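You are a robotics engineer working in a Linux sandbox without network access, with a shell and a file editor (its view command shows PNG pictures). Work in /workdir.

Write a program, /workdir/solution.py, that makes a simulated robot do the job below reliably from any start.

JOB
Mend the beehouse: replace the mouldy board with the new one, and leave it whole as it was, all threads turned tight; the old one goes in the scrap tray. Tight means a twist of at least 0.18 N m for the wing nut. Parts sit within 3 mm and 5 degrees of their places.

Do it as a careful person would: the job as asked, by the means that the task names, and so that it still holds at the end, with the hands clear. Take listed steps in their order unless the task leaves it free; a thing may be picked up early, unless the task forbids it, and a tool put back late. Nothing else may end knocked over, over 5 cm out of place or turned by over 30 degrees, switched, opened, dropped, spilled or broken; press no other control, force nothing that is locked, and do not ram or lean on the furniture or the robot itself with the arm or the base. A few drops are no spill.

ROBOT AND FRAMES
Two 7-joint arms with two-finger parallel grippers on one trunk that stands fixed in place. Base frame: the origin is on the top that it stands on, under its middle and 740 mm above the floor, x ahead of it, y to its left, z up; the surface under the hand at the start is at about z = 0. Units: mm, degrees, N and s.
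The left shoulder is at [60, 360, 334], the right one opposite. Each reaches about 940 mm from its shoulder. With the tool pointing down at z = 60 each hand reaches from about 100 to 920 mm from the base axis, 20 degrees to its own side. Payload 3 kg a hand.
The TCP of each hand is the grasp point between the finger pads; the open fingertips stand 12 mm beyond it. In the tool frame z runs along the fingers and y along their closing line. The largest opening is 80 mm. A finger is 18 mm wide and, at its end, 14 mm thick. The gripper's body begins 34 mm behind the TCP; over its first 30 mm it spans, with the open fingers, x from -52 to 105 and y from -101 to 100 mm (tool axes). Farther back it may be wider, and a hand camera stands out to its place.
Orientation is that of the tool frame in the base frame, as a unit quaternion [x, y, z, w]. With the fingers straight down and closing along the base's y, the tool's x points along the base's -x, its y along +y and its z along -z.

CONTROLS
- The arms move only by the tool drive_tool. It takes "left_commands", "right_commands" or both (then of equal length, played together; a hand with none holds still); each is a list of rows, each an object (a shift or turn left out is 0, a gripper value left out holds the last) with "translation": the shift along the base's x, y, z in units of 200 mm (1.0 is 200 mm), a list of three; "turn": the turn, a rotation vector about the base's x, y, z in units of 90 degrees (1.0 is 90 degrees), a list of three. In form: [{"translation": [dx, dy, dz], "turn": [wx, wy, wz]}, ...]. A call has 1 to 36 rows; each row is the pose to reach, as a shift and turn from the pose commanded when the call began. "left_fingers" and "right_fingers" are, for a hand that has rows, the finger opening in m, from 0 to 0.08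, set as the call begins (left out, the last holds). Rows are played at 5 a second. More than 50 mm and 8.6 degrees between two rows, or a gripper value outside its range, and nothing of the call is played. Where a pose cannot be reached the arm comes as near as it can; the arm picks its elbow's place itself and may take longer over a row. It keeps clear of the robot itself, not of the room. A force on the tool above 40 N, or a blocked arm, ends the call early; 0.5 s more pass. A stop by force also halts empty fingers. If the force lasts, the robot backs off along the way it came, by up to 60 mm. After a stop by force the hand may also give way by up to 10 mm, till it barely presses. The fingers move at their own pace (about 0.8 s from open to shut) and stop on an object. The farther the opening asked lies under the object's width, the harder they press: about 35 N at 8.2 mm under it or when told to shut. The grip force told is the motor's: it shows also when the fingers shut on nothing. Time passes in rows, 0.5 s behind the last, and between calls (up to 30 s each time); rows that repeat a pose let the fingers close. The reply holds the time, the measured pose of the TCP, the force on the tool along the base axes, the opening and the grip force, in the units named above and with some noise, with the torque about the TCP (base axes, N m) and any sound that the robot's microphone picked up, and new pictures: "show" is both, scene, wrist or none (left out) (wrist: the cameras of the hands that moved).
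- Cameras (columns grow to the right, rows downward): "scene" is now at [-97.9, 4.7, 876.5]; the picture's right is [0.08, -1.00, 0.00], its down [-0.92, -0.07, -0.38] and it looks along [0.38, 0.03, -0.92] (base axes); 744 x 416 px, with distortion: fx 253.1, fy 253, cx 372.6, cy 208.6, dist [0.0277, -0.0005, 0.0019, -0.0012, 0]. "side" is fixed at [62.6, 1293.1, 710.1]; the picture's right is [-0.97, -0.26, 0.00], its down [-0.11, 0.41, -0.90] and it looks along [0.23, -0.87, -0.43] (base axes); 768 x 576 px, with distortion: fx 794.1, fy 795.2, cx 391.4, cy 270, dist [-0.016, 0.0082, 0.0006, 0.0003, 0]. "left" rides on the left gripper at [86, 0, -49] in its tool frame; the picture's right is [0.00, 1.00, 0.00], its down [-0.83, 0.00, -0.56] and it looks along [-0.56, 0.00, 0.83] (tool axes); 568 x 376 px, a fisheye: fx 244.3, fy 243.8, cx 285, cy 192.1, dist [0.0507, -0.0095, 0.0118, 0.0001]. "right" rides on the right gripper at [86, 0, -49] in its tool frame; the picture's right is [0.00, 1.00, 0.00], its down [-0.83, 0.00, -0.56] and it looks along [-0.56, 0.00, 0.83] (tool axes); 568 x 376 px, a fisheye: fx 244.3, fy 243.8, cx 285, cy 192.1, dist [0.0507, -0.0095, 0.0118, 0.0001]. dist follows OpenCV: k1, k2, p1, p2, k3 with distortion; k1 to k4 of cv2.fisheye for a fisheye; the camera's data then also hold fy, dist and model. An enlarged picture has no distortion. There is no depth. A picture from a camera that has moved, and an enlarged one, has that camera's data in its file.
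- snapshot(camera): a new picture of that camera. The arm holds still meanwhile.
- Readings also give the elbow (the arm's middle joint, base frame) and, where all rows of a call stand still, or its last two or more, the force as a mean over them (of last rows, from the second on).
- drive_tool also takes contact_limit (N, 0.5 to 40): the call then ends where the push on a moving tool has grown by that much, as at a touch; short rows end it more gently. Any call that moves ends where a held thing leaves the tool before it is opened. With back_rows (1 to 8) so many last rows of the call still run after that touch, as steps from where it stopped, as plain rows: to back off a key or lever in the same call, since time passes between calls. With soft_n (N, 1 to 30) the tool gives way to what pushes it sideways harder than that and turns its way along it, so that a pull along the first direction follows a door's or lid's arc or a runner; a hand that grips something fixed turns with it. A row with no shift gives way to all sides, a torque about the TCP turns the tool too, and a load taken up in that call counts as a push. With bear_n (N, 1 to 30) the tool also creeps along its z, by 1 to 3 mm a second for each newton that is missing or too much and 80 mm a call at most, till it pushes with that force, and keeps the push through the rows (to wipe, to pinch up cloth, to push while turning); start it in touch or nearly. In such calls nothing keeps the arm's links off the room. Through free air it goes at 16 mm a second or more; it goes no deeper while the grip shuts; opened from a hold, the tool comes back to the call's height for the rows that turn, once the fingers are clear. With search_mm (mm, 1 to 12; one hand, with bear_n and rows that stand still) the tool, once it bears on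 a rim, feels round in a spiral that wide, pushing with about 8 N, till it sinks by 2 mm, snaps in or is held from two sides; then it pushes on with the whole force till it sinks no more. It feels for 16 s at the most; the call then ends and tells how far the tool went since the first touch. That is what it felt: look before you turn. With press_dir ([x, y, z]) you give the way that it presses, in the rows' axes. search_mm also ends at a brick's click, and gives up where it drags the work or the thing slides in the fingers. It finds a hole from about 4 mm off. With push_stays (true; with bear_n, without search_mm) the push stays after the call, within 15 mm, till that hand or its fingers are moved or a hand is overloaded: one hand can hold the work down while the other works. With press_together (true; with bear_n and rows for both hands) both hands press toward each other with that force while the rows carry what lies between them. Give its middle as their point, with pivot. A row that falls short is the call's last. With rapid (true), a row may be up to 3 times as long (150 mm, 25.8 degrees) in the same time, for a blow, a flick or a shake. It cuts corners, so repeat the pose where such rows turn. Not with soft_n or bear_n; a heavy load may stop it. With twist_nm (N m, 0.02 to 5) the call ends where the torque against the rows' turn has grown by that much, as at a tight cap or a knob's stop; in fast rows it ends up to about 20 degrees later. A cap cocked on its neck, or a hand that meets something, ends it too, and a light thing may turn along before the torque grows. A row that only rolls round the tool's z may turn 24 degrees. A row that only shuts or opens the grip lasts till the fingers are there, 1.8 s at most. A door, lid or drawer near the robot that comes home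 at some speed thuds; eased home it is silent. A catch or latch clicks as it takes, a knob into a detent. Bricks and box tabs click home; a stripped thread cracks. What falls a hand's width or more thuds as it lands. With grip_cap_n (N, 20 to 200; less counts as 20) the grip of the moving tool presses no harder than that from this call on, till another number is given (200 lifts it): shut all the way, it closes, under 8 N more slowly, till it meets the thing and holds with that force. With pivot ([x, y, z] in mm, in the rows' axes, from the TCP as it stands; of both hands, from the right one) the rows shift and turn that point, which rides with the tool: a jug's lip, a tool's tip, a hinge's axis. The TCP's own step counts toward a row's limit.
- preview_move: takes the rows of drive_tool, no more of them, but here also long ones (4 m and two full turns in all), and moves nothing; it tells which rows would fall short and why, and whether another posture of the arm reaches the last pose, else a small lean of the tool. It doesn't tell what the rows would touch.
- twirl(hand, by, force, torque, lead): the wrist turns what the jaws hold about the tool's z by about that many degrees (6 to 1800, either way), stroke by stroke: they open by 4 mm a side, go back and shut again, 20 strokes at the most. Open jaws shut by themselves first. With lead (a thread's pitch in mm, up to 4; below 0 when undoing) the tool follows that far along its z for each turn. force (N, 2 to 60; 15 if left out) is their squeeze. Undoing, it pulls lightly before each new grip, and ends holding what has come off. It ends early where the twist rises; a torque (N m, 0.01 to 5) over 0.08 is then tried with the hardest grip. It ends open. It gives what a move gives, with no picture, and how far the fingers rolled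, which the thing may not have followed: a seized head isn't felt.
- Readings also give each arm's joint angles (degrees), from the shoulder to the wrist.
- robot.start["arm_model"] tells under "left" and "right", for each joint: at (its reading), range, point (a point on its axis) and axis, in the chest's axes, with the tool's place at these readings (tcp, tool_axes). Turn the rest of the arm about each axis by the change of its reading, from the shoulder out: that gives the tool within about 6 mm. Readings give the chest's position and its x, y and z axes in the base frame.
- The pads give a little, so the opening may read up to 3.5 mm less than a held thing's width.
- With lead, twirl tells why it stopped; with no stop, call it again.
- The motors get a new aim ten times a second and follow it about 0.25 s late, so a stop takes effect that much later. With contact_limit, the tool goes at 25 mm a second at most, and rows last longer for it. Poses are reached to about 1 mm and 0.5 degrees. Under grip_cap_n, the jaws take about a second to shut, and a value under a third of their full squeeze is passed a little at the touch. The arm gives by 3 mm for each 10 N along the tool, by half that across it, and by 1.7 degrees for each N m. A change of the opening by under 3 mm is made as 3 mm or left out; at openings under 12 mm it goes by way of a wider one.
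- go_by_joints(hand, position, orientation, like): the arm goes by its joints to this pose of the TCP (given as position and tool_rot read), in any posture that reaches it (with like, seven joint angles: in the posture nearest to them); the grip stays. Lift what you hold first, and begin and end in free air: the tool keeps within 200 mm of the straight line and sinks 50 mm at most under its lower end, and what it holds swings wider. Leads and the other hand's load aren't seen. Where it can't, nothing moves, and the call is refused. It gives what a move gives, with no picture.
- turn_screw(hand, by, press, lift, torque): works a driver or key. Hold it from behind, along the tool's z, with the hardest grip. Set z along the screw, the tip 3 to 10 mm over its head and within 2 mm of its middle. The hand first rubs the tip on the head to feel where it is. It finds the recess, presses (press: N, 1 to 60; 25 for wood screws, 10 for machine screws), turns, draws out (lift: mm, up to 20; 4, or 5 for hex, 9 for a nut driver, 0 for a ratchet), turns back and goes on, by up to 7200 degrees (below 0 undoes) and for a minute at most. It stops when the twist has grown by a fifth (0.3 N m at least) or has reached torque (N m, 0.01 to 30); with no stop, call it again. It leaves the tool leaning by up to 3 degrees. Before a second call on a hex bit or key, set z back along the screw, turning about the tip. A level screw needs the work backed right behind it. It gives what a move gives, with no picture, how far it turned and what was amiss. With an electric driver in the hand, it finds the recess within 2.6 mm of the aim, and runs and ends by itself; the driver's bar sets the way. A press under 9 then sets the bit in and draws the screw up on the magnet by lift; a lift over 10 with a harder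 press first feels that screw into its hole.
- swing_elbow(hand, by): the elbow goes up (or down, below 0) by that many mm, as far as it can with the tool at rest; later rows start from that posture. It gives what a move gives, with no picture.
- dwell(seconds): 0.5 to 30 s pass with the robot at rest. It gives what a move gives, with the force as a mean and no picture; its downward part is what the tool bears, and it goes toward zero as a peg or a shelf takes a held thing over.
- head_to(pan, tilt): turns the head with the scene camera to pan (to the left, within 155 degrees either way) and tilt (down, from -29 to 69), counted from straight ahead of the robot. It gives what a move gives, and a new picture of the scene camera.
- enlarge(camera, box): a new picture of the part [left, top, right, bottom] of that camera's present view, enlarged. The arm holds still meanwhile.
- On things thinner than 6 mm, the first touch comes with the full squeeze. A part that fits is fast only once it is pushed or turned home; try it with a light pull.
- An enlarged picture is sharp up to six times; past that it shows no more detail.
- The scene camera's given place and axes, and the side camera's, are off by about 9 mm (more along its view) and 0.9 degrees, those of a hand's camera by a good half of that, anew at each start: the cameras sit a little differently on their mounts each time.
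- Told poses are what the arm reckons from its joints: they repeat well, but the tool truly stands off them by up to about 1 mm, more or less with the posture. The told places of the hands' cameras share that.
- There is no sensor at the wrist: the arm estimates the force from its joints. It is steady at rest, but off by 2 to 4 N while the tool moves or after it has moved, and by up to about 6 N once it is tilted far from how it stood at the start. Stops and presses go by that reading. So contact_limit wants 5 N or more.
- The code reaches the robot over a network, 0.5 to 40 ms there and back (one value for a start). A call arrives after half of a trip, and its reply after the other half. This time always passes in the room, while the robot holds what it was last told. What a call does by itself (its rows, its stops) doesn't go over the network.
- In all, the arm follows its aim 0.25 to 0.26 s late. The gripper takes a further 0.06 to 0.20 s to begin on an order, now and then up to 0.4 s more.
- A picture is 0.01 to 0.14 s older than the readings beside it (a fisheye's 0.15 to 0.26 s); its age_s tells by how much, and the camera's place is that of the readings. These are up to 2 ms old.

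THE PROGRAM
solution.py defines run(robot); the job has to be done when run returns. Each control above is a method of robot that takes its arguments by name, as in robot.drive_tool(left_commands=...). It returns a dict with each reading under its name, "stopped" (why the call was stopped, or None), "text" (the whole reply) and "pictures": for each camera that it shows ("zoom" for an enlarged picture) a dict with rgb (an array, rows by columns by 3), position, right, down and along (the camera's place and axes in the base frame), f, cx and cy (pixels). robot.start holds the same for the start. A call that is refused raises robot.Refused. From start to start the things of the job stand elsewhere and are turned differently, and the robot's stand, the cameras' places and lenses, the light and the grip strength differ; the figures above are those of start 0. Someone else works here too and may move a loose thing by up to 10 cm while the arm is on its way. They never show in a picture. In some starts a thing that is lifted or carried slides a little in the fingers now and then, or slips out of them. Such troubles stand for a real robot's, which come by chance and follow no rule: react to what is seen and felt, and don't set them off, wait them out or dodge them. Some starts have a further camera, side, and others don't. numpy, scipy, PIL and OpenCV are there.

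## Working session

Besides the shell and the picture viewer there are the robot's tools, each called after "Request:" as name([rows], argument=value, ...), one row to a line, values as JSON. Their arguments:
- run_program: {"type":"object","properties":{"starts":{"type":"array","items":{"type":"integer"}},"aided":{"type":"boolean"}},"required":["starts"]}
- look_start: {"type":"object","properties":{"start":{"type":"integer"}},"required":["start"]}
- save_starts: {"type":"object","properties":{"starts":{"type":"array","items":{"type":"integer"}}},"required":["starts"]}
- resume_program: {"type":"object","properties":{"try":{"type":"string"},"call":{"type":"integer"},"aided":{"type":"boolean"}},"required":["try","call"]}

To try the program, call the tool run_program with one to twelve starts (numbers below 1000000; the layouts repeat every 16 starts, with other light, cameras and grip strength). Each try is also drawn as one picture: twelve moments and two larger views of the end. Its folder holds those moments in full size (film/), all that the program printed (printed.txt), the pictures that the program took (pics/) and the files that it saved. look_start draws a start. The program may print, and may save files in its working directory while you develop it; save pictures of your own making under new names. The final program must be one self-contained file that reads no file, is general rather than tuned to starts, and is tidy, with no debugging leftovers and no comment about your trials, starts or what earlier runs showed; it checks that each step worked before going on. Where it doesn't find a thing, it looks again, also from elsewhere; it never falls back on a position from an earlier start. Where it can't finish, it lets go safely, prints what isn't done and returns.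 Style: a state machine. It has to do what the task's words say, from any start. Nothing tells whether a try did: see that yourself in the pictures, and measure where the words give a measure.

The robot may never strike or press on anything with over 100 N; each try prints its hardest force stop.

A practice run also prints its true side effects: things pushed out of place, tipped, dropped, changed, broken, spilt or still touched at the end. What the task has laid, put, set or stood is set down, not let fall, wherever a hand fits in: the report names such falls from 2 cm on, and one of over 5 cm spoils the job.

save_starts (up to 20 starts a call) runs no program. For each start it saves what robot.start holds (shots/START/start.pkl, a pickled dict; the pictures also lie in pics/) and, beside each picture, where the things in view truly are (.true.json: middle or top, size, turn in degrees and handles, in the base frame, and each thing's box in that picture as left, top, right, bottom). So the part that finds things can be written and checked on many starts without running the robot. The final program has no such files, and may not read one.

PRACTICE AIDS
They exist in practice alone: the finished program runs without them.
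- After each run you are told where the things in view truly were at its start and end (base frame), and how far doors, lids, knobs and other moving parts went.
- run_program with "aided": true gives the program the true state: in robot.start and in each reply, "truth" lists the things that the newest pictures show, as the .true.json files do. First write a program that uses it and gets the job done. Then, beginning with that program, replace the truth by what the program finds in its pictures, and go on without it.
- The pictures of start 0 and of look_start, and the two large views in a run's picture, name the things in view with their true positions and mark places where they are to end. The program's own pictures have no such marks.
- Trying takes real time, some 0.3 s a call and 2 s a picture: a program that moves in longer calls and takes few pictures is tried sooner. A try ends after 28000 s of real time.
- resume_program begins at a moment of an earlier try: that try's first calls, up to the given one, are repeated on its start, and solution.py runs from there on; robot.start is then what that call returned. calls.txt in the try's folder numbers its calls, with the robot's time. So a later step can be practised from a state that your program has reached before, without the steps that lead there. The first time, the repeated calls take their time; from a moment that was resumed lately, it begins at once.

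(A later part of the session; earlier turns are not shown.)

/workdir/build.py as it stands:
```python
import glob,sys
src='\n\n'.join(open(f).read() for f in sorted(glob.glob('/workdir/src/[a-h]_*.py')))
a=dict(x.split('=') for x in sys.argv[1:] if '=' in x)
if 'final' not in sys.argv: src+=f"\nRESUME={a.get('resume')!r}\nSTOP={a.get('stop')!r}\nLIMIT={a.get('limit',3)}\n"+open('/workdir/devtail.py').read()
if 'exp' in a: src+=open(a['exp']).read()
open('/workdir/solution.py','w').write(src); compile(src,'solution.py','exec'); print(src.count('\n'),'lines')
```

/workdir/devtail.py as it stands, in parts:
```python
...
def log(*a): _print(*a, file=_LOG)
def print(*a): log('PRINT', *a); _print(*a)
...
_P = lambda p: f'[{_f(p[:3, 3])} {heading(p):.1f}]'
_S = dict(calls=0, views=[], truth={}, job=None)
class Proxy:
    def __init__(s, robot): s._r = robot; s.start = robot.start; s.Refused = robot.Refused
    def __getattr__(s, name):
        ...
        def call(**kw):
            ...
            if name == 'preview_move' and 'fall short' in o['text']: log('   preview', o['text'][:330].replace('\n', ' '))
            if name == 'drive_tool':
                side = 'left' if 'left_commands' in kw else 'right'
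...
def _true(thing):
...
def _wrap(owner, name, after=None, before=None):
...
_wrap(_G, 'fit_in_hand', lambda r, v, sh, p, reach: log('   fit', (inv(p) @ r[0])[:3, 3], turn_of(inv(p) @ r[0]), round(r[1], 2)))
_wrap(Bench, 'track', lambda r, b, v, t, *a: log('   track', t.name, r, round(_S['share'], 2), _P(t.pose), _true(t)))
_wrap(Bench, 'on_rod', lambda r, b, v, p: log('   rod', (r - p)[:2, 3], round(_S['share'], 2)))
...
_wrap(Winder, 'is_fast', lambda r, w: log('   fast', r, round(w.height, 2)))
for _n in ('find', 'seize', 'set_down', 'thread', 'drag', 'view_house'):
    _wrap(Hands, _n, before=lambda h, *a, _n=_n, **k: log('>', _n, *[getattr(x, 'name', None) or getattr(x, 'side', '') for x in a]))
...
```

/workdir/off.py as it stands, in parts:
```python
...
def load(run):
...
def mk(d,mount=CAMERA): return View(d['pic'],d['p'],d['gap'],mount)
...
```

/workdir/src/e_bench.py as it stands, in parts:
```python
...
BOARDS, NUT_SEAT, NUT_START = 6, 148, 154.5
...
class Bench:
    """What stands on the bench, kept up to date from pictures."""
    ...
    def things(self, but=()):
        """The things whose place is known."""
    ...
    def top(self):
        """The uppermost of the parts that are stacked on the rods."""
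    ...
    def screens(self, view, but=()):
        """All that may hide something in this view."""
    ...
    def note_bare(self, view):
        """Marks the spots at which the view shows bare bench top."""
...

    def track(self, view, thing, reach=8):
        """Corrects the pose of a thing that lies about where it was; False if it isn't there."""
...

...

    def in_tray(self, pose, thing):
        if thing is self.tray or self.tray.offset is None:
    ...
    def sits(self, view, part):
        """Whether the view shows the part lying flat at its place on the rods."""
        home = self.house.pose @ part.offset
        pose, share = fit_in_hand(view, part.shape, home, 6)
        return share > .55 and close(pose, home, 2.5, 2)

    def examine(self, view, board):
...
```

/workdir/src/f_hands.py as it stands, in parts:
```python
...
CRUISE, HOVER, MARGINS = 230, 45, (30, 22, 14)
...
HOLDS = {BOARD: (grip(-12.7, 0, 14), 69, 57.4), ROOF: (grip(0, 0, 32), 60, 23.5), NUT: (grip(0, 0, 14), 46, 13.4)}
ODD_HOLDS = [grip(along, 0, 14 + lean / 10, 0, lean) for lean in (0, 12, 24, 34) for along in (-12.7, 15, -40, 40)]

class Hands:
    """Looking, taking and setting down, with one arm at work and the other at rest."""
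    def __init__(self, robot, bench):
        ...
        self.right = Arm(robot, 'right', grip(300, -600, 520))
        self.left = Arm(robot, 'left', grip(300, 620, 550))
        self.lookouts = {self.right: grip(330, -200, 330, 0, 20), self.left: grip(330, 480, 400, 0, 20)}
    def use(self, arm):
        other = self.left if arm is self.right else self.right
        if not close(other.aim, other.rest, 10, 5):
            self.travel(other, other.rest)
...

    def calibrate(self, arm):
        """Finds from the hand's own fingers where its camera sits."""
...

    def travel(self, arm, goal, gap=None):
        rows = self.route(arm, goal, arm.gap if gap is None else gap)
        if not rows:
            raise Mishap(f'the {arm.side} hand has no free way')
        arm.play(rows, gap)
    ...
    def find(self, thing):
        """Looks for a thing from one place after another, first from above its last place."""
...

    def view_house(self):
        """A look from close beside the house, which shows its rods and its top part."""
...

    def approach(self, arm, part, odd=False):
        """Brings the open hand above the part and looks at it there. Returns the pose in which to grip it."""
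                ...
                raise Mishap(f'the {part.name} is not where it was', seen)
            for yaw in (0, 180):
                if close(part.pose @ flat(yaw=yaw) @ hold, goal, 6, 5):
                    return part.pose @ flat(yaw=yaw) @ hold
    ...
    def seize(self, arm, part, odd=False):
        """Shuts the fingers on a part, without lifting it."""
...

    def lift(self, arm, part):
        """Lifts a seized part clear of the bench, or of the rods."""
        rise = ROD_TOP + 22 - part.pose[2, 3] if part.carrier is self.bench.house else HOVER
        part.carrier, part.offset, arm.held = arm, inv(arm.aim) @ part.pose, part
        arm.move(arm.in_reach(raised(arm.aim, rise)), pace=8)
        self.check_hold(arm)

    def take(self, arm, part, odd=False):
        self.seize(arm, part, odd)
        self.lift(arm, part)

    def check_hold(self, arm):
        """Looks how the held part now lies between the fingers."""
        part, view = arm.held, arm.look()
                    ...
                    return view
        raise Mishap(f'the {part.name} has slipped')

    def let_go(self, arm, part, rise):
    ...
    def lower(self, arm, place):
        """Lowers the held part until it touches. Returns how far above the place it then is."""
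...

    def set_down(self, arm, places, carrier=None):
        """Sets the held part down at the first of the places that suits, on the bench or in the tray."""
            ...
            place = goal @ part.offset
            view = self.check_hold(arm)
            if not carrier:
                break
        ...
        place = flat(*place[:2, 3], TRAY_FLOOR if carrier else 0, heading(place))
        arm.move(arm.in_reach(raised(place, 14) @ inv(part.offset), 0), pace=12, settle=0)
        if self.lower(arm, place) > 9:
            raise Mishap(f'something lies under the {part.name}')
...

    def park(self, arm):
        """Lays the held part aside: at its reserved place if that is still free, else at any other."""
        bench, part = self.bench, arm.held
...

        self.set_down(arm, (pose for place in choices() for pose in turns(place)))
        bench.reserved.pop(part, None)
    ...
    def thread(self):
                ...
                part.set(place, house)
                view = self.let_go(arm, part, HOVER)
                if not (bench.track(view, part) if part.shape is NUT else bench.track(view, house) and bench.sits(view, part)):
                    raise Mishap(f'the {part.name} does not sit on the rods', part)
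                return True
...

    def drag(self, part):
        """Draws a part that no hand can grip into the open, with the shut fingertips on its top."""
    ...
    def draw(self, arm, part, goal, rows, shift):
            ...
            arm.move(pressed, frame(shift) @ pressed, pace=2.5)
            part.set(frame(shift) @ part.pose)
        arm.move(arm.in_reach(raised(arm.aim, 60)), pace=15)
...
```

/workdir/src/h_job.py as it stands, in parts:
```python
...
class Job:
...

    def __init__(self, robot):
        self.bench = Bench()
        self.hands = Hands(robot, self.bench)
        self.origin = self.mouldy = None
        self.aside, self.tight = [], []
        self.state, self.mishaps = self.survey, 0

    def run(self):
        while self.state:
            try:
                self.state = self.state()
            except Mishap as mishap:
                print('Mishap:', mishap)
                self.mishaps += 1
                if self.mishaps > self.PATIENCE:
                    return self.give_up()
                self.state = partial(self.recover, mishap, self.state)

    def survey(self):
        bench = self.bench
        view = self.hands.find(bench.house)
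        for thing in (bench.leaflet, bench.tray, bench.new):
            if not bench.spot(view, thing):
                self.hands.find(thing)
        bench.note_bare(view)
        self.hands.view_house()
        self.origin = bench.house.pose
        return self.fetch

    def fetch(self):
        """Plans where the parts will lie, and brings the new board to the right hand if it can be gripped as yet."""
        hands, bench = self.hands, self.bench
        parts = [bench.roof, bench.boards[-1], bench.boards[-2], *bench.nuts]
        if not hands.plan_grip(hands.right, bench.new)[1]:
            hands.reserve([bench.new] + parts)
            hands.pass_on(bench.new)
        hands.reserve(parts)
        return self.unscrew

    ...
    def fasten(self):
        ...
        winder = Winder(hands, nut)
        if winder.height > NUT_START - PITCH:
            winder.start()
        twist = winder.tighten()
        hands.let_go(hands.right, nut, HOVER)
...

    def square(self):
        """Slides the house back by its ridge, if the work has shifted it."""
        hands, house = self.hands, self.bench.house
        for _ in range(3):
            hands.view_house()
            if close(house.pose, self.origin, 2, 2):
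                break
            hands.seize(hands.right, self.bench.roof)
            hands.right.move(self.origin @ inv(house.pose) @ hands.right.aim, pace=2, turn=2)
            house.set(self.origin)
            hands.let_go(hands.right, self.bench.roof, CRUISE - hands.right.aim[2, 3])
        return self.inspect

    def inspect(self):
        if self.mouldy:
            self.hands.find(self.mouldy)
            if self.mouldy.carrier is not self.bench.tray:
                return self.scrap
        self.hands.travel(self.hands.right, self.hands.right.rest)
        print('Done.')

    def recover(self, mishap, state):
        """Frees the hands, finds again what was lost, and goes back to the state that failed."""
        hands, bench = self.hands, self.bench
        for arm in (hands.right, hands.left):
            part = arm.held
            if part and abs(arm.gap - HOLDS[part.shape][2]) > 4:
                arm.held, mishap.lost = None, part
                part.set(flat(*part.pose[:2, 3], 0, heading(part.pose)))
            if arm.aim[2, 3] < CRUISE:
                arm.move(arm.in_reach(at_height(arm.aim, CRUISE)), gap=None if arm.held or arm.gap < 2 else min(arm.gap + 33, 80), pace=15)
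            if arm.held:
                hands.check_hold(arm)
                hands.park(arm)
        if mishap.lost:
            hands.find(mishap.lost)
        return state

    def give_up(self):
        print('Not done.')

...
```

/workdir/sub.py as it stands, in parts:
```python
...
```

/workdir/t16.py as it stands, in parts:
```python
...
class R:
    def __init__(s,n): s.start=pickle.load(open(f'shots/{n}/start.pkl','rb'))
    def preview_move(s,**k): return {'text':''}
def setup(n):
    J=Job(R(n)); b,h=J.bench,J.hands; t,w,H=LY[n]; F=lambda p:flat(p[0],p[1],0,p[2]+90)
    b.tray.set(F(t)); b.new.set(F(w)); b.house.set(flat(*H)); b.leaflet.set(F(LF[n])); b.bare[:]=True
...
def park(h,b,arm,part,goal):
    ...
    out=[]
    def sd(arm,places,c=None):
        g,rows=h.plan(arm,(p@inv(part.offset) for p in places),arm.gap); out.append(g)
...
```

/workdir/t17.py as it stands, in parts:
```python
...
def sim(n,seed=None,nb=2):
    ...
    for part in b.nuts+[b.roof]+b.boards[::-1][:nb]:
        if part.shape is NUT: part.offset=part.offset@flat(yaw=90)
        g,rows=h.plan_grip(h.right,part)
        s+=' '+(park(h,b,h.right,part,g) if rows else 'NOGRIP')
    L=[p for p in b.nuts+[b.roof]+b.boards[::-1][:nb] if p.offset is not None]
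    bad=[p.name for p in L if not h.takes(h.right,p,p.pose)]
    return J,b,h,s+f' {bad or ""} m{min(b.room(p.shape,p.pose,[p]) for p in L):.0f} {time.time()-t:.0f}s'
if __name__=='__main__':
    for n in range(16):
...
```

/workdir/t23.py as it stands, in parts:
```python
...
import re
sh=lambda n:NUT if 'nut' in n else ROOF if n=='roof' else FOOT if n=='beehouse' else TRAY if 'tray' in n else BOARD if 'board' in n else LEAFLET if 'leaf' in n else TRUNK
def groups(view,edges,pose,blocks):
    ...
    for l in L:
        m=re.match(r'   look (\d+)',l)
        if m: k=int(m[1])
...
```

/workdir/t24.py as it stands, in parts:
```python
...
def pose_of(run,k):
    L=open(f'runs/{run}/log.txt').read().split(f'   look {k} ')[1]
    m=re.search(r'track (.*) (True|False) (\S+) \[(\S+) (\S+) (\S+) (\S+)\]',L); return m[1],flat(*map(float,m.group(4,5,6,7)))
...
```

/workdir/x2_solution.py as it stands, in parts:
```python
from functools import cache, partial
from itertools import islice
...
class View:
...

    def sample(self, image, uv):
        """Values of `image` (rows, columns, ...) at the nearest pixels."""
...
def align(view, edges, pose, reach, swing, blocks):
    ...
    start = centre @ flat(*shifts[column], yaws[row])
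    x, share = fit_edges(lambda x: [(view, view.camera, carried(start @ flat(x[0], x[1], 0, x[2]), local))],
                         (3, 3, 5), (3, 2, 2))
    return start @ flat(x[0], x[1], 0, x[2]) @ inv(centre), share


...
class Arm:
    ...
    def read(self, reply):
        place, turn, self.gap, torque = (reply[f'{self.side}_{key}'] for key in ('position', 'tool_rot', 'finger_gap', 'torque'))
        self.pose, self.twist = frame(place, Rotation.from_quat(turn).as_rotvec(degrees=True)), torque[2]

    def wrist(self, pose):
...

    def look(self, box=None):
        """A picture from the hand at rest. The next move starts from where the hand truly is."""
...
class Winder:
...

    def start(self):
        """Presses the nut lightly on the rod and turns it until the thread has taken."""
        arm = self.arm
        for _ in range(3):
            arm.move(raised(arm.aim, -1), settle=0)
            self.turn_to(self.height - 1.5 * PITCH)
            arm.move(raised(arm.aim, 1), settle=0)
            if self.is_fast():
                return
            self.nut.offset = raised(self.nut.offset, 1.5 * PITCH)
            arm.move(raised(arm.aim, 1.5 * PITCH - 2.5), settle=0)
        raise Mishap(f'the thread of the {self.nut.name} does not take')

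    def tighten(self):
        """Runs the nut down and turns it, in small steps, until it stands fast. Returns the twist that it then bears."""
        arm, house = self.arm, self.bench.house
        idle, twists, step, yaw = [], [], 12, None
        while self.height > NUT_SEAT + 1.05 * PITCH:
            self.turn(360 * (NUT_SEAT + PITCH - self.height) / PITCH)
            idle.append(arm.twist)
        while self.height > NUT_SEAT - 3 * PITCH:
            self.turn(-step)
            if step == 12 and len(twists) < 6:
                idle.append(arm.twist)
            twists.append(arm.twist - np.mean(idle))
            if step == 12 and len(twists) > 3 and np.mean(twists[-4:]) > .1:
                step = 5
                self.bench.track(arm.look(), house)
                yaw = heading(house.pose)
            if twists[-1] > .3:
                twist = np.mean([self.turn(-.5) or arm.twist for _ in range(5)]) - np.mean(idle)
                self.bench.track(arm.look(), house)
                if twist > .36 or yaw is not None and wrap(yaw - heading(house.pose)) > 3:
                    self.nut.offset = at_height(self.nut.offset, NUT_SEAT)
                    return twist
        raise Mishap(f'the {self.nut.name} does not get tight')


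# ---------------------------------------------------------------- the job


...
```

View /workdir/v/a.png

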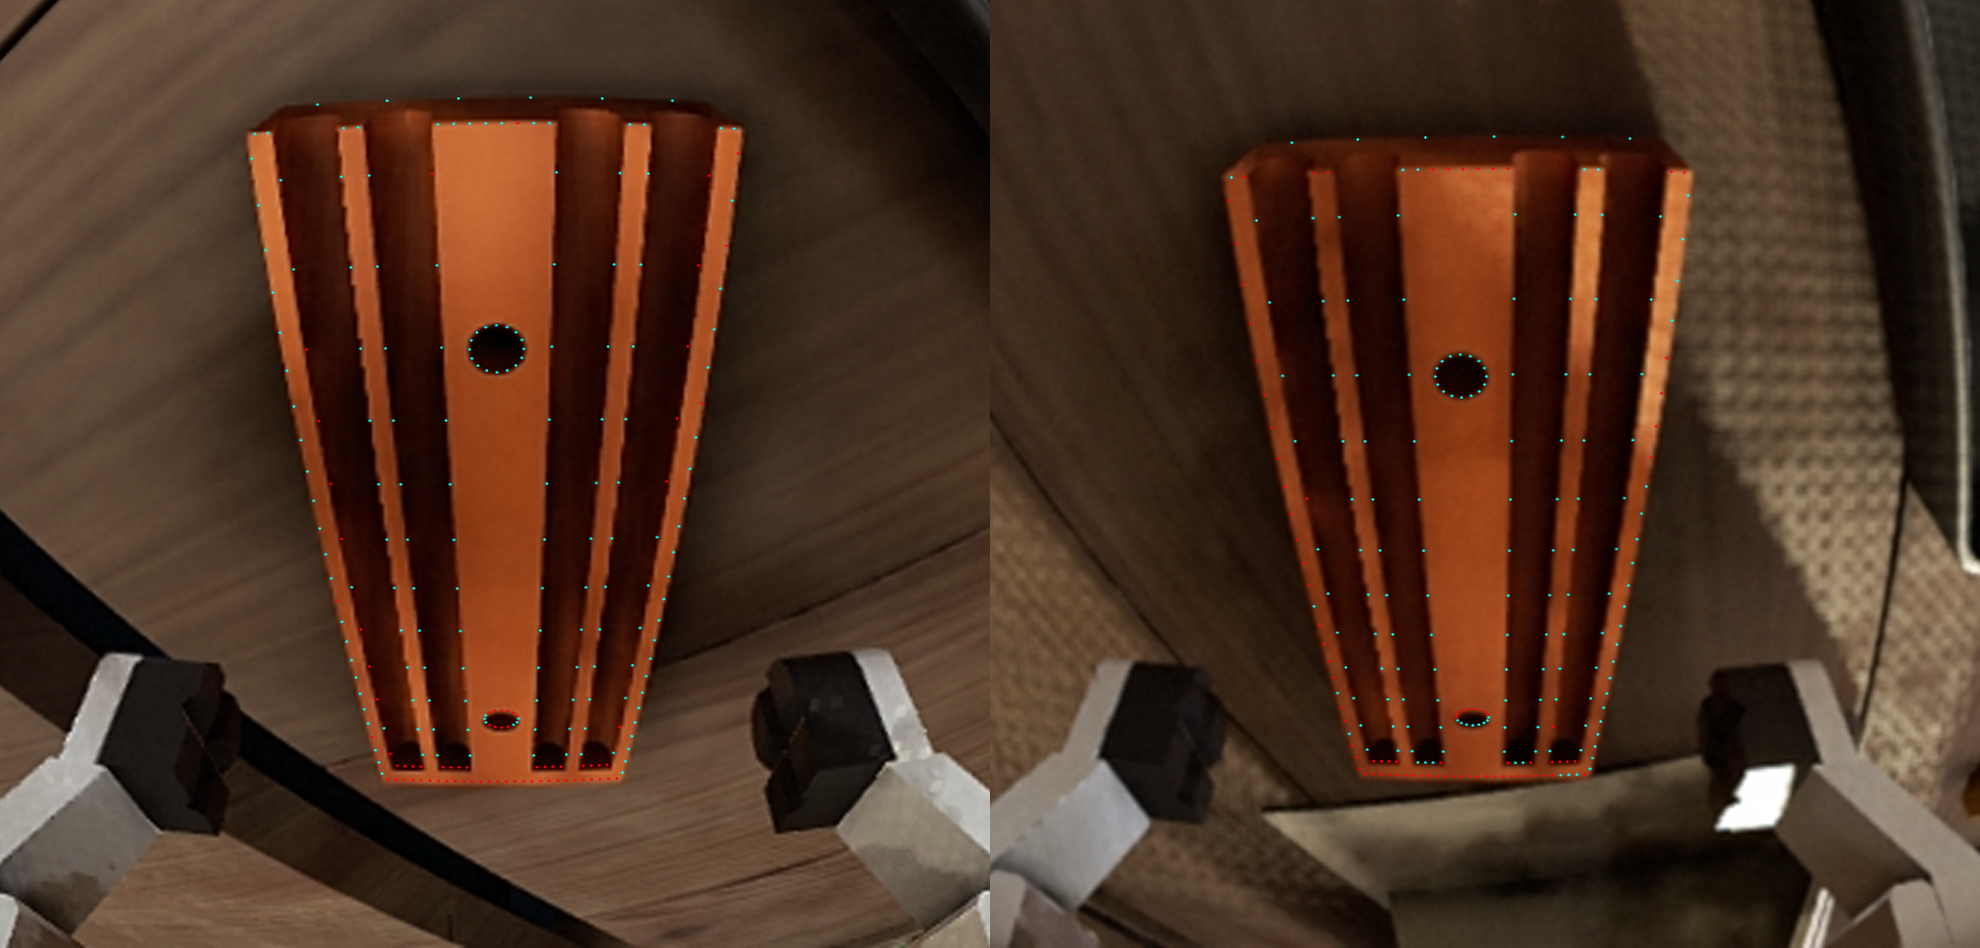

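```bash
cd /workdir && cat > t25.py <<'E'
from off import *
import re
sh=lambda n:NUT if 'nut' in n else ROOF if n=='roof' else FOOT if n=='beehouse' else TRAY if 'tray' in n else BOARD if 'board' in n else LEAFLET if 'leaf' in n else TRUNK
R={}
for run in sys.argv[1:]:
    D=load(run); L=open(f'runs/{run}/log.txt').read().split('\n'); k=None
    for l in L:
        m=re.match(r'   look (\d+)',l)
        if m: k=int(m[1])
        m=re.match(r'   track (.*) (True|False) (\S+) \[(\S+) (\S+) (\S+) (\S+)\] err\[(\S+) (\S+) (\S+) (\S+)\]',l)
        if m and 'leaf' not in m[1] and k>1 and abs(float(m[11]))<90:
            d=D[k]; v=mk(d,d['mount']); name=m[1]; pose=flat(*map(float,m.group(4,5,6,7))); err=np.array(m.group(8,9),float)
            if name=='beehouse' and d['gap']<20 and v.tool[2,3]<170 and k%3: continue
            W=dict(d['world']); w=dict(W); parts=[name]
            if name=='beehouse':
                st=[n for n in w if sh(n) in(BOARD,ROOF,NUT) and apart(w[n],W[name])<(50 if 'nut' in n else 5) and w[n][2,3]<(160 if 'nut' in n else 130)]
                for n in st: w[n]=pose@inv(W[name])@W[n]
                parts+=[max([n for n in st if 'nut' not in n],key=lambda n:w[n][2,3])]
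            w[name]=pose
            e=np.vstack([carried(w[n],sh(n).edges(carry(inv(w[n]),v.eye))) for n in parts]); b=own_blocks(v)+[b for n in w for b in moved(w[n],sh(n).blocks)]
            e=e[v.sees(e[:,:3],b)]; c=frame(pose[:3,3]); loc=carried(inv(c),e); row=[]
            for sz,sp in((1e-3,1e-3),(.5,1e-3),(1.5,1e-3),(1e-3,.15),(.5,.15)):
                x,s=fit_edges(lambda x:[(v,v.camera@frame(turn=(x[4],x[5],0)),carried(c@flat(x[0],x[1],x[3],x[2]),loc))],(3,3,5,sz,sp,sp),(3,2,2))
                row.append((*(err+x[:2]),x[3],s))
            R.setdefault((run,'house' if name=='beehouse' else 'nut' if 'nut' in name else 'part'),[]).append(row)
for k,r in R.items():
    r=np.array(r); print(k,len(r))
    for i in range(r.shape[1]): print('   mean',r[:,i].mean(0),'sd',r[:,i,:3].std(0),'minshare',np.sort(r[:,i,3])[:3])
E
time python t25.py 019_start11 019_start15 019_start6 019_start9
```

```text
('019_start11', 'house') 29
   mean [0.67 0.27 0.   0.8 ] sd [0.5  0.57 0.  ] minshare [0.6  0.61 0.66]
   mean [0.61 0.22 0.2  0.83] sd [0.5  0.52 0.41] minshare [0.61 0.7  0.7 ]
   mean [0.59 0.18 0.27 0.83] sd [0.49 0.5  0.51] minshare [0.61 0.7  0.7 ]
   mean [0.5  0.21 0.   0.83] sd [0.65 0.47 0.  ] minshare [0.68 0.72 0.72]
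   mean [0.49 0.2  0.14 0.84] sd [0.59 0.46 0.29] minshare [0.67 0.7  0.74]
('019_start11', 'part') 12
   mean [ 0.62 -0.12  0.    0.8 ] sd [0.44 0.31 0.  ] minshare [0.64 0.7  0.74]
   mean [ 0.6  -0.09  0.69  0.96] sd [0.45 0.31 0.29] minshare [0.89 0.91 0.95]
   mean [ 0.6  -0.09  0.78  0.96] sd [0.46 0.32 0.27] minshare [0.89 0.91 0.93]
   mean [ 0.48 -0.12  0.    0.95] sd [0.51 0.3  0.  ] minshare [0.79 0.89 0.89]
   mean [ 0.52 -0.07  0.51  0.96] sd [0.52 0.33 0.18] minshare [0.89 0.91 0.92]
('019_start11', 'nut') 12
   mean [-0.16  0.24 -0.    0.86] sd [0.71 0.38 0.  ] minshare [0.76 0.83 0.83]
   mean [-0.26  0.26 -0.17  0.86] sd [0.64 0.35 0.08] minshare [0.77 0.83 0.83]
   mean [-0.57  0.35 -0.67  0.86] sd [0.55 0.31 0.27] minshare [0.76 0.82 0.83]
   mean [-0.21  0.25 -0.    0.86] sd [0.66 0.37 0.  ] minshare [0.77 0.83 0.84]
   mean [-0.31  0.26 -0.16  0.86] sd [0.61 0.34 0.07] minshare [0.77 0.83 0.83]
('019_start15', 'house') 30
   mean [ 0.12 -0.65  0.    0.73] sd [0.55 0.6  0.  ] minshare [0.58 0.6  0.63]
   mean [ 0.09 -0.67  0.03  0.75] sd [0.51 0.59 0.41] minshare [0.59 0.64 0.68]
   mean [ 0.06 -0.69  0.07  0.76] sd [0.51 0.59 0.56] minshare [0.59 0.64 0.68]
   mean [ 0.14 -0.46  0.    0.76] sd [0.58 0.57 0.  ] minshare [0.61 0.65 0.67]
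   mean [ 0.14 -0.47  0.09  0.77] sd [0.57 0.57 0.39] minshare [0.61 0.64 0.69]
('019_start15', 'part') 12
   mean [ 0.18 -0.15  0.    0.79] sd [0.56 0.48 0.  ] minshare [0.62 0.62 0.71]
   mean [ 0.15 -0.09  0.67  0.91] sd [0.54 0.52 0.36] minshare [0.74 0.77 0.88]
   mean [ 0.13 -0.08  0.86  0.92] sd [0.47 0.53 0.44] minshare [0.72 0.79 0.88]
   mean [ 0.11 -0.13  0.    0.91] sd [0.57 0.6  0.  ] minshare [0.72 0.76 0.83]
   mean [ 0.14 -0.08  0.52  0.92] sd [0.54 0.59 0.23] minshare [0.74 0.76 0.86]
('019_start15', 'nut') 12
   mean [-0.06 -0.25 -0.    0.8 ] sd [0.67 0.45 0.  ] minshare [0.64 0.68 0.73]
   mean [-0.09 -0.25 -0.01  0.8 ] sd [0.65 0.46 0.1 ] minshare [0.66 0.67 0.73]
   mean [-0.2  -0.24 -0.01  0.8 ] sd [0.71 0.54 0.48] minshare [0.65 0.68 0.75]
   mean [-0.06 -0.26 -0.    0.81] sd [0.65 0.45 0.  ] minshare [0.63 0.68 0.72]
   mean [-0.09 -0.25 -0.01  0.8 ] sd [0.64 0.46 0.09] minshare [0.66 0.68 0.73]
('019_start6', 'house') 26
   mean [0.62 0.29 0.   0.77] sd [0.53 0.47 0.  ] minshare [0.54 0.56 0.6 ]
   mean [0.43 0.2  0.53 0.81] sd [0.56 0.5  0.32] minshare [0.65 0.68 0.71]
   mean [0.37 0.15 0.67 0.81] sd [0.56 0.52 0.42] minshare [0.65 0.68 0.72]
   mean [0.26 0.19 0.   0.81] sd [0.63 0.46 0.  ] minshare [0.62 0.65 0.7 ]
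   mean [0.32 0.17 0.46 0.83] sd [0.61 0.47 0.31] minshare [0.69 0.7  0.71]
('019_start6', 'nut') 12
   mean [ 0.13  0.18 -0.    0.79] sd [0.68 0.34 0.  ] minshare [0.69 0.75 0.76]
   mean [ 0.09  0.18 -0.    0.79] sd [0.69 0.35 0.09] minshare [0.68 0.74 0.77]
   mean [-0.07  0.18  0.04  0.79] sd [0.75 0.39 0.36] minshare [0.67 0.74 0.75]
   mean [ 0.1   0.17 -0.    0.79] sd [0.69 0.35 0.  ] minshare [0.67 0.75 0.76]
   mean [ 0.06  0.17 -0.    0.8 ] sd [0.7  0.35 0.08] minshare [0.69 0.75 0.76]
('019_start6', 'part') 12
   mean [0.58 0.23 0.   0.76] sd [0.65 0.57 0.  ] minshare [0.58 0.64 0.67]
   mean [0.5  0.03 0.74 0.94] sd [0.63 0.47 0.43] minshare [0.85 0.87 0.91]
   mean [0.47 0.01 0.92 0.94] sd [0.63 0.47 0.51] minshare [0.83 0.87 0.9 ]
   mean [ 0.44 -0.14  0.    0.93] sd [0.68 0.41 0.  ] minshare [0.83 0.86 0.87]
   mean [ 0.46 -0.08  0.52  0.95] sd [0.63 0.43 0.32] minshare [0.87 0.88 0.91]
('019_start9', 'house') 9
   mean [-0.19 -0.4   0.    0.81] sd [0.23 0.23 0.  ] minshare [0.71 0.73 0.76]
   mean [-0.29 -0.42  0.2   0.82] sd [0.29 0.23 0.2 ] minshare [0.72 0.73 0.78]
   mean [-0.3  -0.42  0.23  0.82] sd [0.3  0.22 0.23] minshare [0.72 0.73 0.78]
   mean [-0.39 -0.27  0.    0.84] sd [0.34 0.28 0.  ] minshare [0.76 0.78 0.78]
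   mean [-0.37 -0.28  0.15  0.84] sd [0.31 0.28 0.21] minshare [0.78 0.78 0.79]
('019_start9', 'nut') 6
   mean [ 0.3  -0.54 -0.    0.84] sd [0.79 0.69 0.  ] minshare [0.77 0.79 0.84]
   mean [ 0.26 -0.52 -0.06  0.83] sd [0.78 0.67 0.09] minshare [0.74 0.79 0.83]
   mean [ 0.15 -0.42 -0.23  0.83] sd [0.8  0.66 0.37] minshare [0.74 0.8  0.82]
   mean [ 0.27 -0.55 -0.    0.83] sd [0.8  0.68 0.  ] minshare [0.73 0.78 0.84]
   mean [ 0.24 -0.53 -0.05  0.84] sd [0.8  0.67 0.08] minshare [0.76 0.8  0.83]
('019_start9', 'part') 8
   mean [ 0.33 -0.23  0.    0.85] sd [0.59 0.36 0.  ] minshare [0.63 0.77 0.8 ]
   mean [ 0.3  -0.36  0.59  0.93] sd [0.69 0.38 0.26] minshare [0.81 0.89 0.93]
   mean [ 0.31 -0.38  0.66  0.93] sd [0.7  0.39 0.28] minshare [0.77 0.89 0.92]
   mean [ 0.22 -0.47  0.    0.93] sd [0.8  0.36 0.  ] minshare [0.81 0.91 0.92]
   mean [ 0.24 -0.44  0.42  0.93] sd [0.76 0.39 0.15] minshare [0.79 0.9  0.92]
real	0m15.182s
user	0m13.968s
sys	0m1.385s
```

```bash
cd /workdir && cat > e1.py <<'E'
from sub import *
sub('a','from functools import cache, partial','from contextlib import suppress\nfrom functools import cache, partial')
# ---- vision
sub('b','''    def sample(self, image, uv):''','''    def covered(self, blocks):
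        """Which pixels the boxes take up."""
        mask = np.zeros(self.image.shape[:2], np.uint8)
        for middle, half in blocks:
            uv = self.pixels(carry(middle, grid(*[steps(1, .5)] * 3) * (half + 3)))
            if self.frames(uv).any():
                cv2.fillConvexPoly(mask, cv2.convexHull(uv.round().astype(np.int32)), 1)
        return mask > 0

    def sample(self, image, uv):''')
sub('c','''    x, share = fit_edges(lambda x: [(view, view.camera, carried(start @ flat(x[0], x[1], 0, x[2]), local))],
                         (3, 3, 5), (3, 2, 2))
    return start @ flat(x[0], x[1], 0, x[2]) @ inv(centre), share
''','''    x, share = fit_edges(lambda x: [(view, view.camera, carried(start @ flat(*x), local))], (3, 3, .7, 5), (3, 2, 2))
    return start @ flat(x[0], x[1], 0, x[3]) @ inv(centre), share


def lengthwise(view, edges, pose, blocks):
    """The slide along the pose's x at which the edges find most support in the picture."""
    edges, slides = edges[view.sees(edges[:, :3], blocks)], steps(105, 1)
    return slides[view.support(edges, np.outer(slides, pose[:3, 0]), 1.0).argmax()] if len(edges) else 0
''')
between('e','    def track(self','    def in_tray','''    def edges(self, view, thing):
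        return np.vstack([part.edges(view.eye) for part in ([thing, self.top()] if thing is self.house else [thing])])

    def match(self, view, thing, reach):
        """Shifts a thing to where the view shows its edges. Returns the share of them met, or 0 if the colour is wrong."""
        swing = 90 if thing.shape is NUT else 6
        shift, share = align(view, self.edges(view, thing), thing.pose, reach, swing, self.screens(view))
        thing.set(shift @ thing.pose, thing.carrier)
        part = self.top() if thing is self.house else thing
        face = carry(part.pose, part.shape.inside)
        face = face[view.sees(face, self.screens(view, [part]))]
        if len(face) > 8 and part.colours:
            share *= view.sample(likeness(view, self.colour, part.colours), view.pixels(face)).mean() > .25
        return share

    def track(self, view, thing, reach=8):
        """Corrects the pose of a thing that lies about where it was, or slid along its length; False if it isn't there."""
        before = thing.offset
        share, best = self.match(view, thing, reach), thing.offset
        slide = lengthwise(view, self.edges(view, thing), thing.pose, self.screens(view))
        if thing.shape is not NUT and abs(slide) > 3:
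            thing.offset = best @ flat(slide)
            share, best = max((share, best), (self.match(view, thing, 4) - .05, thing.offset), key=lambda fit: fit[0])
        thing.offset = best if share > .55 else before
        if share > .55 and thing.shape is BOARD and closed_end(view, thing.pose, self.screens(view)) < -.2:
            thing.offset = best @ flat(yaw=180)
            self.match(view, thing, reach)
        return share > .55

    def look_alikes(self, thing, colours):
        """The other things that have one of these colours."""
        return [other for other in self.things([thing]) if other.carrier is not thing and any(
            norm(np.subtract(a, b)[:2]) < .3 and a[2] * b[2] >= 0 for a in colours for b in other.colours)]

    def spot(self, view, thing):
        """Finds the thing in the view: where it was, or else wherever its colour shows."""
        if thing.offset is not None and self.track(view, thing):
            return True
        sought = self.top() if thing is self.house else thing
        rise = sought.offset[2, 3] if thing is self.house else 0
        step = {NUT: 3, LEAFLET: 12}.get(sought.shape, 6)
        places = grid(steps(360, step) + 360, steps(720, step), [rise])
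        own = [thing] + [part for part in self.things() if part.carrier is thing]
        taken = [box for other in self.look_alikes(thing, sought.colours) if other is not thing.carrier for box in other.blocks()]
        match = likeness(view, self.colour, sought.colours) * ~view.covered(taken)
        pose, score = seek(view, match, sought.shape, places, self.screens(view, own),
                           steps(45, 3) if thing is self.leaflet else None)
        if score < .4:
            return False
        before = thing.carrier, thing.offset
        if thing.offset is not None and abs(wrap(heading(pose) - heading(thing.pose))) > 90:
            pose = pose @ flat(yaw=180)
        if self.in_tray(pose, thing):
            thing.set(at_height(pose, TRAY_FLOOR), self.tray)
        else:
            thing.set(at_height(pose, 0))
        if self.track(view, thing, 2 * step):
            return True
        thing.carrier, thing.offset = before
        return False

''')
sub('e','''        home = self.house.pose @ part.offset
        pose, share = fit_in_hand(view, part.shape, home, 6)
        return share > .55 and close(pose, home, 2.5, 2)
''','''        if part.shape is NUT:
            return self.track(view, part, 4)
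        if not self.track(view, self.house):
            return False
        pose, share = fit_in_hand(view, part.shape, part.pose, 6)
        return share > .55 and close(pose, part.pose, 2.5, 2)
''')
# ---- arms
sub('d','''        place, turn, self.gap, torque = (reply[f'{self.side}_{key}'] for key in ('position', 'tool_rot', 'finger_gap', 'torque'))
        self.pose, self.twist = frame(place, Rotation.from_quat(turn).as_rotvec(degrees=True)), torque[2]
''','''        keys = 'position', 'tool_rot', 'finger_gap', 'contact_force', 'torque'
        place, turn, self.gap, force, torque = (reply[f'{self.side}_{key}'] for key in keys)
        self.pose = frame(place, Rotation.from_quat(turn).as_rotvec(degrees=True))
        self.load, self.twist = -force[2], torque[2]
''')
sub('d','''    def look(self, box=None):''','''    def fold(self, joints):
        """Takes the posture nearest to these joint angles at the place of rest, if there is a way to it."""
        turn = Rotation.from_matrix(self.rest[:3, :3]).as_quat()
        with suppress(self.robot.Refused):
            self.read(self.robot.go_by_joints(hand=self.side, position=self.rest[:3, 3].tolist(),
                                              orientation=turn.tolist(), like=joints))
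            self.aim = self.pose

    def look(self, box=None):''')
# ---- hands
sub('f','''ODD_HOLDS =''','''# Postures of the left arm at rest: ready for work, and with its wide shoulder joint turned out of the right hand's way.
READY, TUCKED = [-55, 0, 0, 90, 0, 90, 0], [55, 0, -110, 90, 0, 90, 0]
ODD_HOLDS =''')
between('f','''        self.left = Arm(robot''','    def calibrate','''        self.left = Arm(robot, 'left', flat(60, 360, 0, 55) @ grip(560, 0, 520))
        self.lookouts = {self.right: grip(330, -200, 330, 0, 20), self.left: grip(330, 480, 400, 0, 20)}
        self.working = None

    def other(self, arm):
        return self.left if arm is self.right else self.right

    def use(self, arm):
        """Makes this the arm at work."""
        if arm is not self.working:
            self.travel(self.other(arm), self.other(arm).rest)
            self.left.fold(READY if arm is self.left else TUCKED)
            self.working = arm
        if arm.mount is None:
            self.calibrate(arm)

''')
sub('f','''    def travel(self, arm, goal, gap=None):
        rows''','''    def travel(self, arm, goal, gap=None):
        if gap is None and close(arm.aim, goal, 1, 1):
            return
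        rows''')
sub('f','''        other = self.left if arm is self.right else self.right
        return any(apart(goal, frame(other.shoulder))''','''        return any(apart(goal, frame(self.other(arm).shoulder))''')
between('f','    def view_house','    def approach','''    def look_at_house(self):
        """A look from close beside the house, which shows its rods and its top part."""
        arm, house = self.right, self.bench.house
        self.use(arm)
        yaw = 180 * (abs(wrap(heading(house.pose))) > 90)
        self.travel(arm, house.pose @ flat(yaw=yaw) @ grip(-12.7, -55, CRUISE - 20), 80)
        return arm.look()

    def view_house(self):
        view = self.look_at_house()
        if not self.bench.spot(view, self.bench.house):
            raise Mishap('the beehouse is not as it should be', self.bench.house)
        return view

    def trace(self, part):
        """Finds a part that has got away: on the rods if it was over them, or else wherever it has fallen."""
        house, last = self.bench.house, part.pose
        if part.home is not None and apart(last, house.pose @ part.home) < 12:
            part.set(house.pose @ part.home if part.carrier is not house else last, house)
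            if self.bench.sits(self.look_at_house(), part):
                return
        if part.carrier is house or last[2, 3] > TRAY_FLOOR + 1:
            part.set(flat(*last[:2, 3], 0, heading(last)))
        self.find(part)

''')
sub('f','''            for yaw in (0, 180):
                if close(part.pose''','''            for yaw in (0, 180) if part.shape is NUT else (0,):
                if close(part.pose''')
between('f','    def lift(self','    def take(self','''    def lift(self, arm, part):
        """Lifts a seized part clear of the bench, or of the rods."""
        start, before = arm.aim, (part.carrier, part.offset)
        rise = ROD_TOP + 22 - part.pose[2, 3] if part.carrier is self.bench.house else HOVER
        part.carrier, part.offset, arm.held = arm, inv(start) @ part.pose, part
        arm.move(arm.in_reach(raised(start, rise)), pace=8)
        if arm.load > 9:
            arm.move(start, pace=5)
            arm.held, (part.carrier, part.offset) = None, before
            raise Mishap(f'the {part.name} does not come free')
        self.check_hold(arm)

''')
sub('f','''        raise Mishap(f'the {part.name} has slipped')
''','''        raise Mishap(f'the {part.name} has slipped', part)
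''')
sub('f','''        arm.move(arm.in_reach(raised(place, 14) @ inv(part.offset), 0), pace=12, settle=0)
        if self.lower''','''        if self.lower''')
sub('f','''    def set_down(self, arm, places, carrier=None):''','''    def set_down(self, arm, places, carrier=None, blind=False):''')
sub('f','''            view = self.check_hold(arm)
            if not carrier:''','''            view = arm.look() if blind else self.check_hold(arm)
            if not carrier:''')
sub('f','''        if self.lower(arm, place) > 9:''','''        if self.lower(arm, place) > 9 and not blind:''')
sub('f','''    def park(self, arm):
        """Lays the held part aside: at its reserved place if that is still free, else at any other."""''','''    def park(self, arm, blind=False):
        """Lays the held part aside: at its reserved place if that is still free, else at any other."""''')
sub('f','''for pose in turns(place)))''','''for pose in turns(place)), blind=blind)''')
sub('f','''                view = self.let_go(arm, part, HOVER)
                if not (bench.track(view, part) if part.shape is NUT else bench.track(view, house) and bench.sits(view, part)):
''','''                if not bench.sits(self.let_go(arm, part, HOVER), part):
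''')
sub('f','part.set(frame(shift) @ part.pose)','part.set(frame(.85 * shift) @ part.pose)')
sub('f','''    def drag(self, part):''','''    def clear(self, arm):
        """Draws the hand up out of the work and lays aside what it holds. Returns a part that has got away."""
        part, lost = arm.held, None
        if part and arm.gap < 2.5:
            part.set(part.pose)
            arm.held, lost = None, part
        if arm.aim[2, 3] < CRUISE - 5:
            gap = None if arm.held or arm.gap < 2.5 else min(arm.gap + 12, 80)
            with suppress(Mishap):
                arm.move(arm.in_reach(at_height(arm.aim, CRUISE)), gap=gap, pace=10)
        if arm.held:
            try:
                self.check_hold(arm)
            except Mishap:
                if arm.gap < 2.5:
                    return self.clear(arm)
                self.park(arm, blind=True)
            else:
                self.park(arm)
        return lost

    def drag(self, part):''')
# ---- nuts
between('g','    def start(self)',None,'''    def start(self):
        """Presses the nut lightly on the rod and turns it. If the thread has not taken, turns it back and returns False."""
        arm = self.arm
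        arm.move(raised(arm.aim, -1), settle=0)
        self.turn_to(self.height - 1.5 * PITCH)
        arm.move(raised(arm.aim, 1), settle=0)
        if self.is_fast():
            return True
        arm.move(raised(arm.aim, -2.5), settle=0)
        self.turn_to(self.height + 2 * PITCH)
        return False

    def house_turn(self):
        """Looks how far the house has turned clockwise with the nut since the last look."""
        house, view = self.bench.house, self.arm.look()
        before, rod = house.pose, frame(self.nut.pose[:3, 3])
        for turn in (0, -8):
            house.set(rod @ flat(yaw=turn) @ inv(rod) @ before)
            if self.bench.track(view, house, 4):
                return wrap(heading(before) - heading(house.pose))
        house.set(before)
        return 0

    def tighten(self):
        """Runs the nut down, then turns it in small steps until it stands fast. Returns the twist that it then bears.

        The twist is felt only roughly; the sure sign is that the whole house begins to turn with the nut.
        """
        arm = self.arm
        idle, twists, turns = [arm.twist], [0], []
        while self.height > NUT_SEAT + 1.05 * PITCH:
            self.turn(360 * (NUT_SEAT + PITCH - self.height) / PITCH)
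            idle.append(arm.twist)
        self.house_turn()
        while self.height > NUT_SEAT - 3 * PITCH:
            self.turn(-5 if np.mean(twists[-4:]) > .1 else -10)
            twists.append(arm.twist - np.mean(idle))
            turns.append(self.house_turn())
            if twists[-1] > .7 or sum(turns[-2:]) > 2:
                self.nut.offset = at_height(self.nut.offset, NUT_SEAT)
                return np.mean(twists[-2:])
        raise Mishap(f'the {self.nut.name} does not get tight', self.nut)
''')
# ---- job
between('h','    def __init__','    def fetch','''    def __init__(self, robot):
        self.bench = Bench()
        self.hands = Hands(robot, self.bench)
        self.origin = self.mouldy = None
        self.aside, self.tight, self.lost = [], [], []
        self.state, self.interrupted, self.mishaps = self.survey, None, 0

    def run(self):
        while self.state:
            try:
                self.state = self.state()
            except (Mishap, self.hands.right.robot.Refused) as mishap:
                print('Mishap:', mishap)
                self.mishaps += 1
                self.note_lost(getattr(mishap, 'lost', None))
                if self.state != self.recover:
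                    self.interrupted = self.state
                self.state = self.recover if self.mishaps <= self.PATIENCE else self.give_up

    def note_lost(self, thing):
        if thing and thing not in self.lost:
            self.lost.append(thing)

    def survey(self):
        hands, bench = self.hands, self.bench
        view = hands.find(bench.house)
        if not bench.spot(view, bench.leaflet):
            with suppress(Mishap):
                hands.find(bench.leaflet)
        for thing in (bench.tray, bench.new):
            if not bench.spot(view, thing):
                hands.find(thing)
        bench.note_bare(view)
        hands.view_house()
        self.origin = bench.house.pose
        return self.fetch

''')
sub('h','''        if winder.height > NUT_START - PITCH:
            winder.start()
''','''        if winder.height > NUT_START - PITCH and not winder.start():
            hands.lift(hands.right, nut)
            raise Mishap(f'the thread of the {nut.name} does not take')
''')
between('h','    def square',None,'''    def square(self):
        """Takes the house by its ridge and puts it back, if tightening has shifted it."""
        hands, arm, house = self.hands, self.hands.right, self.bench.house
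        for _ in range(3):
            hands.view_house()
            if close(house.pose, self.origin, 1.2, 1) or apart(house.pose, self.origin) > 25:
                break
            shift = self.origin @ inv(house.pose)
            hands.seize(arm, self.bench.roof)
            arm.move(raised(arm.aim, 6), raised(shift @ arm.aim, 6), shift @ arm.aim, pace=2, turn=2)
            house.set(self.origin)
            hands.let_go(arm, self.bench.roof, CRUISE - 20 - arm.aim[2, 3])
        return self.inspect

    def inspect(self):
        if self.mouldy:
            self.hands.find(self.mouldy)
            if self.mouldy.carrier is not self.bench.tray:
                return self.scrap
        self.hands.use(self.hands.right)
        self.hands.travel(self.hands.right, self.hands.right.rest)
        print('Done.')

    def recover(self):
        """Frees the hands, finds again what was lost, and goes back to the state that was interrupted."""
        hands, bench = self.hands, self.bench
        if hands.working:
            self.note_lost(hands.clear(hands.working))
        while self.lost:
            thing = self.lost[0]
            if thing.shape in HOLDS and thing.offset is not None:
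                hands.trace(thing)
            else:
                hands.find(thing)
            self.lost.pop(0)
        return self.interrupted

    def give_up(self):
        hands, bench = self.hands, self.bench
        for arm in (hands.right, hands.left):
            with suppress(Mishap, arm.robot.Refused):
                hands.clear(arm)
                hands.travel(arm, arm.rest)
        undone = [f'the {part.name} is not on the rods' for part in {bench.new, *self.aside} if part.carrier is not bench.house]
        undone += [f'the {nut.name} is not known to be tight' for nut in bench.nuts if nut not in self.tight]
        if not self.mouldy or self.mouldy.carrier is not bench.tray:
            undone.append('the mouldy board is not in the tray')
        print('Not done:', '; '.join(undone) or 'the last check')


def run(robot):
    Job(robot).run()
''')
sub('devtail.py',"_wrap(Bench, 'track', lambda r, b, v, t, *a: log('   track', t.name, r, round(_S['share'], 2), _P(t.pose), _true(t)))",
"_wrap(Bench, 'match', lambda r, *a: _S.setdefault('shares', []).append(f'{r:.2f}'))\n_wrap(Bench, 'track', lambda r, b, v, t, *a: log('   track', t.name, r, ','.join(_S.pop('shares')), _P(t.pose), _true(t)))")
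sub('devtail.py',"for _n in ('find', 'seize',","for _n in ('find', 'trace', 'clear', 'seize',")
sub('devtail.py',"            if name == 'drive_tool':","            if name == 'go_by_joints': log(f\"#{_S['calls']} fold\", o['left_joint angles'])\n            if name == 'drive_tool':")
E
python e1.py && python build.py limit=3 && python t17.py 0 2 2>&1 | tail -20
```

```text
1623 lines
Traceback (most recent call last):
  File "/workdir/t17.py", line 29, in <module>
    J,b,h,s=sim(n,eval(sys.argv[1]),int(sys.argv[2])); print(s.replace(',0)',')'))
            ~~~^^^^^^^^^^^^^^^^^^^^^^^^^^^^^^^^^^^^^^
  File "/workdir/t17.py", line 11, in sim
    g,rows=h.plan_grip(h.right,b.new)
           ~~~~~~~~~~~^^^^^^^^^^^^^^^
  File "/workdir/src/f_hands.py", line 92, in plan_grip
    return self.plan(arm, self.grips(arm, part, part.pose, odd), HOLDS[part.shape][1], [part])
           ~~~~~~~~~^^^^^^^^^^^^^^^^^^^^^^^^^^^^^^^^^^^^^^^^^^^^^^^^^^^^^^^^^^^^^^^^^^^^^^^^^^
  File "/workdir/src/f_hands.py", line 75, in plan
    self.use(arm)
    ~~~~~~~~^^^^^
  File "/workdir/src/f_hands.py", line 30, in use
    self.left.fold(READY if arm is self.left else TUCKED)
    ~~~~~~~~~~~~~~^^^^^^^^^^^^^^^^^^^^^^^^^^^^^^^^^^^^^^^
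  File "/workdir/src/d_arms.py", line 127, in fold
    with suppress(self.robot.Refused):
                  ^^^^^^^^^^^^^^^^^^
AttributeError: 'R' object has no attribute 'Refused'
```

```bash
cd /workdir && python - <<'E'
from sub import *
sub('t16.py',"    def preview_move(s,**k): return {'text':''}","    def preview_move(s,**k): return {'text':''}\n    class Refused(Exception): pass\n    def go_by_joints(s,**k): raise s.Refused()")
sub('f','''        house, last = self.bench.house, part.pose
''','''        house, last, before = self.bench.house, part.pose, (part.carrier, part.offset)
''')
sub('f','''            part.set(flat(*last[:2, 3], 0, heading(last)))
        self.find(part)
''','''            part.set(flat(*last[:2, 3], 0, heading(last)))
        try:
            self.find(part)
        except Mishap:
            part.carrier, part.offset = before
            raise
''')
sub('f','''            gap = None if arm.held or arm.gap < 2.5 else min(arm.gap + 12, 80)''','''            gap = 0 if arm.held or arm.gap < 2.5 else min(arm.gap + 12, 80)''')
E
python build.py limit=3 && python t17.py 0 2 2>&1 | tail -20
```

```text
1627 lines
Traceback (most recent call last):
  File "/workdir/t17.py", line 29, in <module>
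    J,b,h,s=sim(n,eval(sys.argv[1]),int(sys.argv[2])); print(s.replace(',0)',')'))
            ~~~^^^^^^^^^^^^^^^^^^^^^^^^^^^^^^^^^^^^^^
  File "/workdir/t17.py", line 23, in sim
    s+=' '+(park(h,b,h.right,part,g) if rows else 'NOGRIP')
            ~~~~^^^^^^^^^^^^^^^^^^^^
  File "/workdir/t16.py", line 20, in park
    h.set_down=sd; h.park(arm); g=out[0]
                   ~~~~~~^^^^^
  File "/workdir/src/f_hands.py", line 274, in park
    self.set_down(arm, (pose for place in choices() for pose in turns(place)), blind=blind)
    ~~~~~~~~~~~~~^^^^^^^^^^^^^^^^^^^^^^^^^^^^^^^^^^^^^^^^^^^^^^^^^^^^^^^^^^^^^^^^^^^^^^^^^^
TypeError: park.<locals>.sd() got an unexpected keyword argument 'blind'
```

```bash
cd /workdir && sed -i 's/def sd(arm,places,c=None):/def sd(arm,places,c=None,blind=0):/' t16.py && python t17.py 0 2 2>&1 | tail -17 | cut -c1-200
```

```text
0: direct (270,10,105) (495,-275,30) (390,-5,105) (420,-185,30) (405,-335,-30)  m29 4s
1: direct (390,10,60) (420,100,30) (450,-185,45) (360,-335,-0) (600,-215,30)  m27 6s
2: direct (435,295,150) (465,-260,45) (360,-35,180) (375,-185,45) (360,-335,-30)  m29 4s
3: direct (150,-65,180) (375,-185,30) (405,295,75) (300,-35,135) (450,-50,105)  m31 5s
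4: left->(330,295,-15) (555,-275,-15) (555,-365,75) (330,-35,165) (360,-335,-30) (465,-230,90)  m31 7s
5: left->(405,-155,150) (150,55,180) (330,-215,45) (315,325,180) (525,-245,30) (615,-335,30)  m22 11s
6: direct (360,-50,0) (375,-155,75) (270,-50,90) (495,-215,120) (585,-335,180) ['far wing nut'] m15 8s
7: left->(270,25,90) (375,-35,105) (390,55,120) (330,325,165) (360,-335,-30) (510,-245,60)  m30 8s
8: left->(360,325,15) (525,-290,15) (600,-305,15) (330,-5,150) (405,-185,150) (405,-335,30)  m28 7s
9: stuck (465,-170,75) (390,-230,135) (270,-95,90) (390,-80,75) (585,-215,105)  m22 7s
10: left->(420,280,-150) (150,-65,180) (300,295,135) (285,-65,90) (420,-35,105) (600,-335,30)  m31 6s
11: left->(360,-320,150) (150,100,180) (435,130,0) (285,40,90) (420,-50,90) (465,-230,105)  m31 6s
12: left->(285,40,-105) (150,100,180) (420,-275,60) (435,25,105) (360,-140,105) (495,-170,60)  m30 7s
13: direct (150,-65,180) (435,25,0) (585,-140,75) (615,-320,45) (465,-275,135)  m29 3s
14: left->(285,-5,105) (150,100,180) (375,40,30) (465,-185,75) (615,-155,45) (600,-305,-30)  m29 6s
15: left->(375,280,30) (150,-65,180) (285,325,135) (270,-50,90) (315,-215,15) (360,-335,-15)  m25 9s
drag right (156,211,122,0) [120.  30.   0.] 1.9673223495483398
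```

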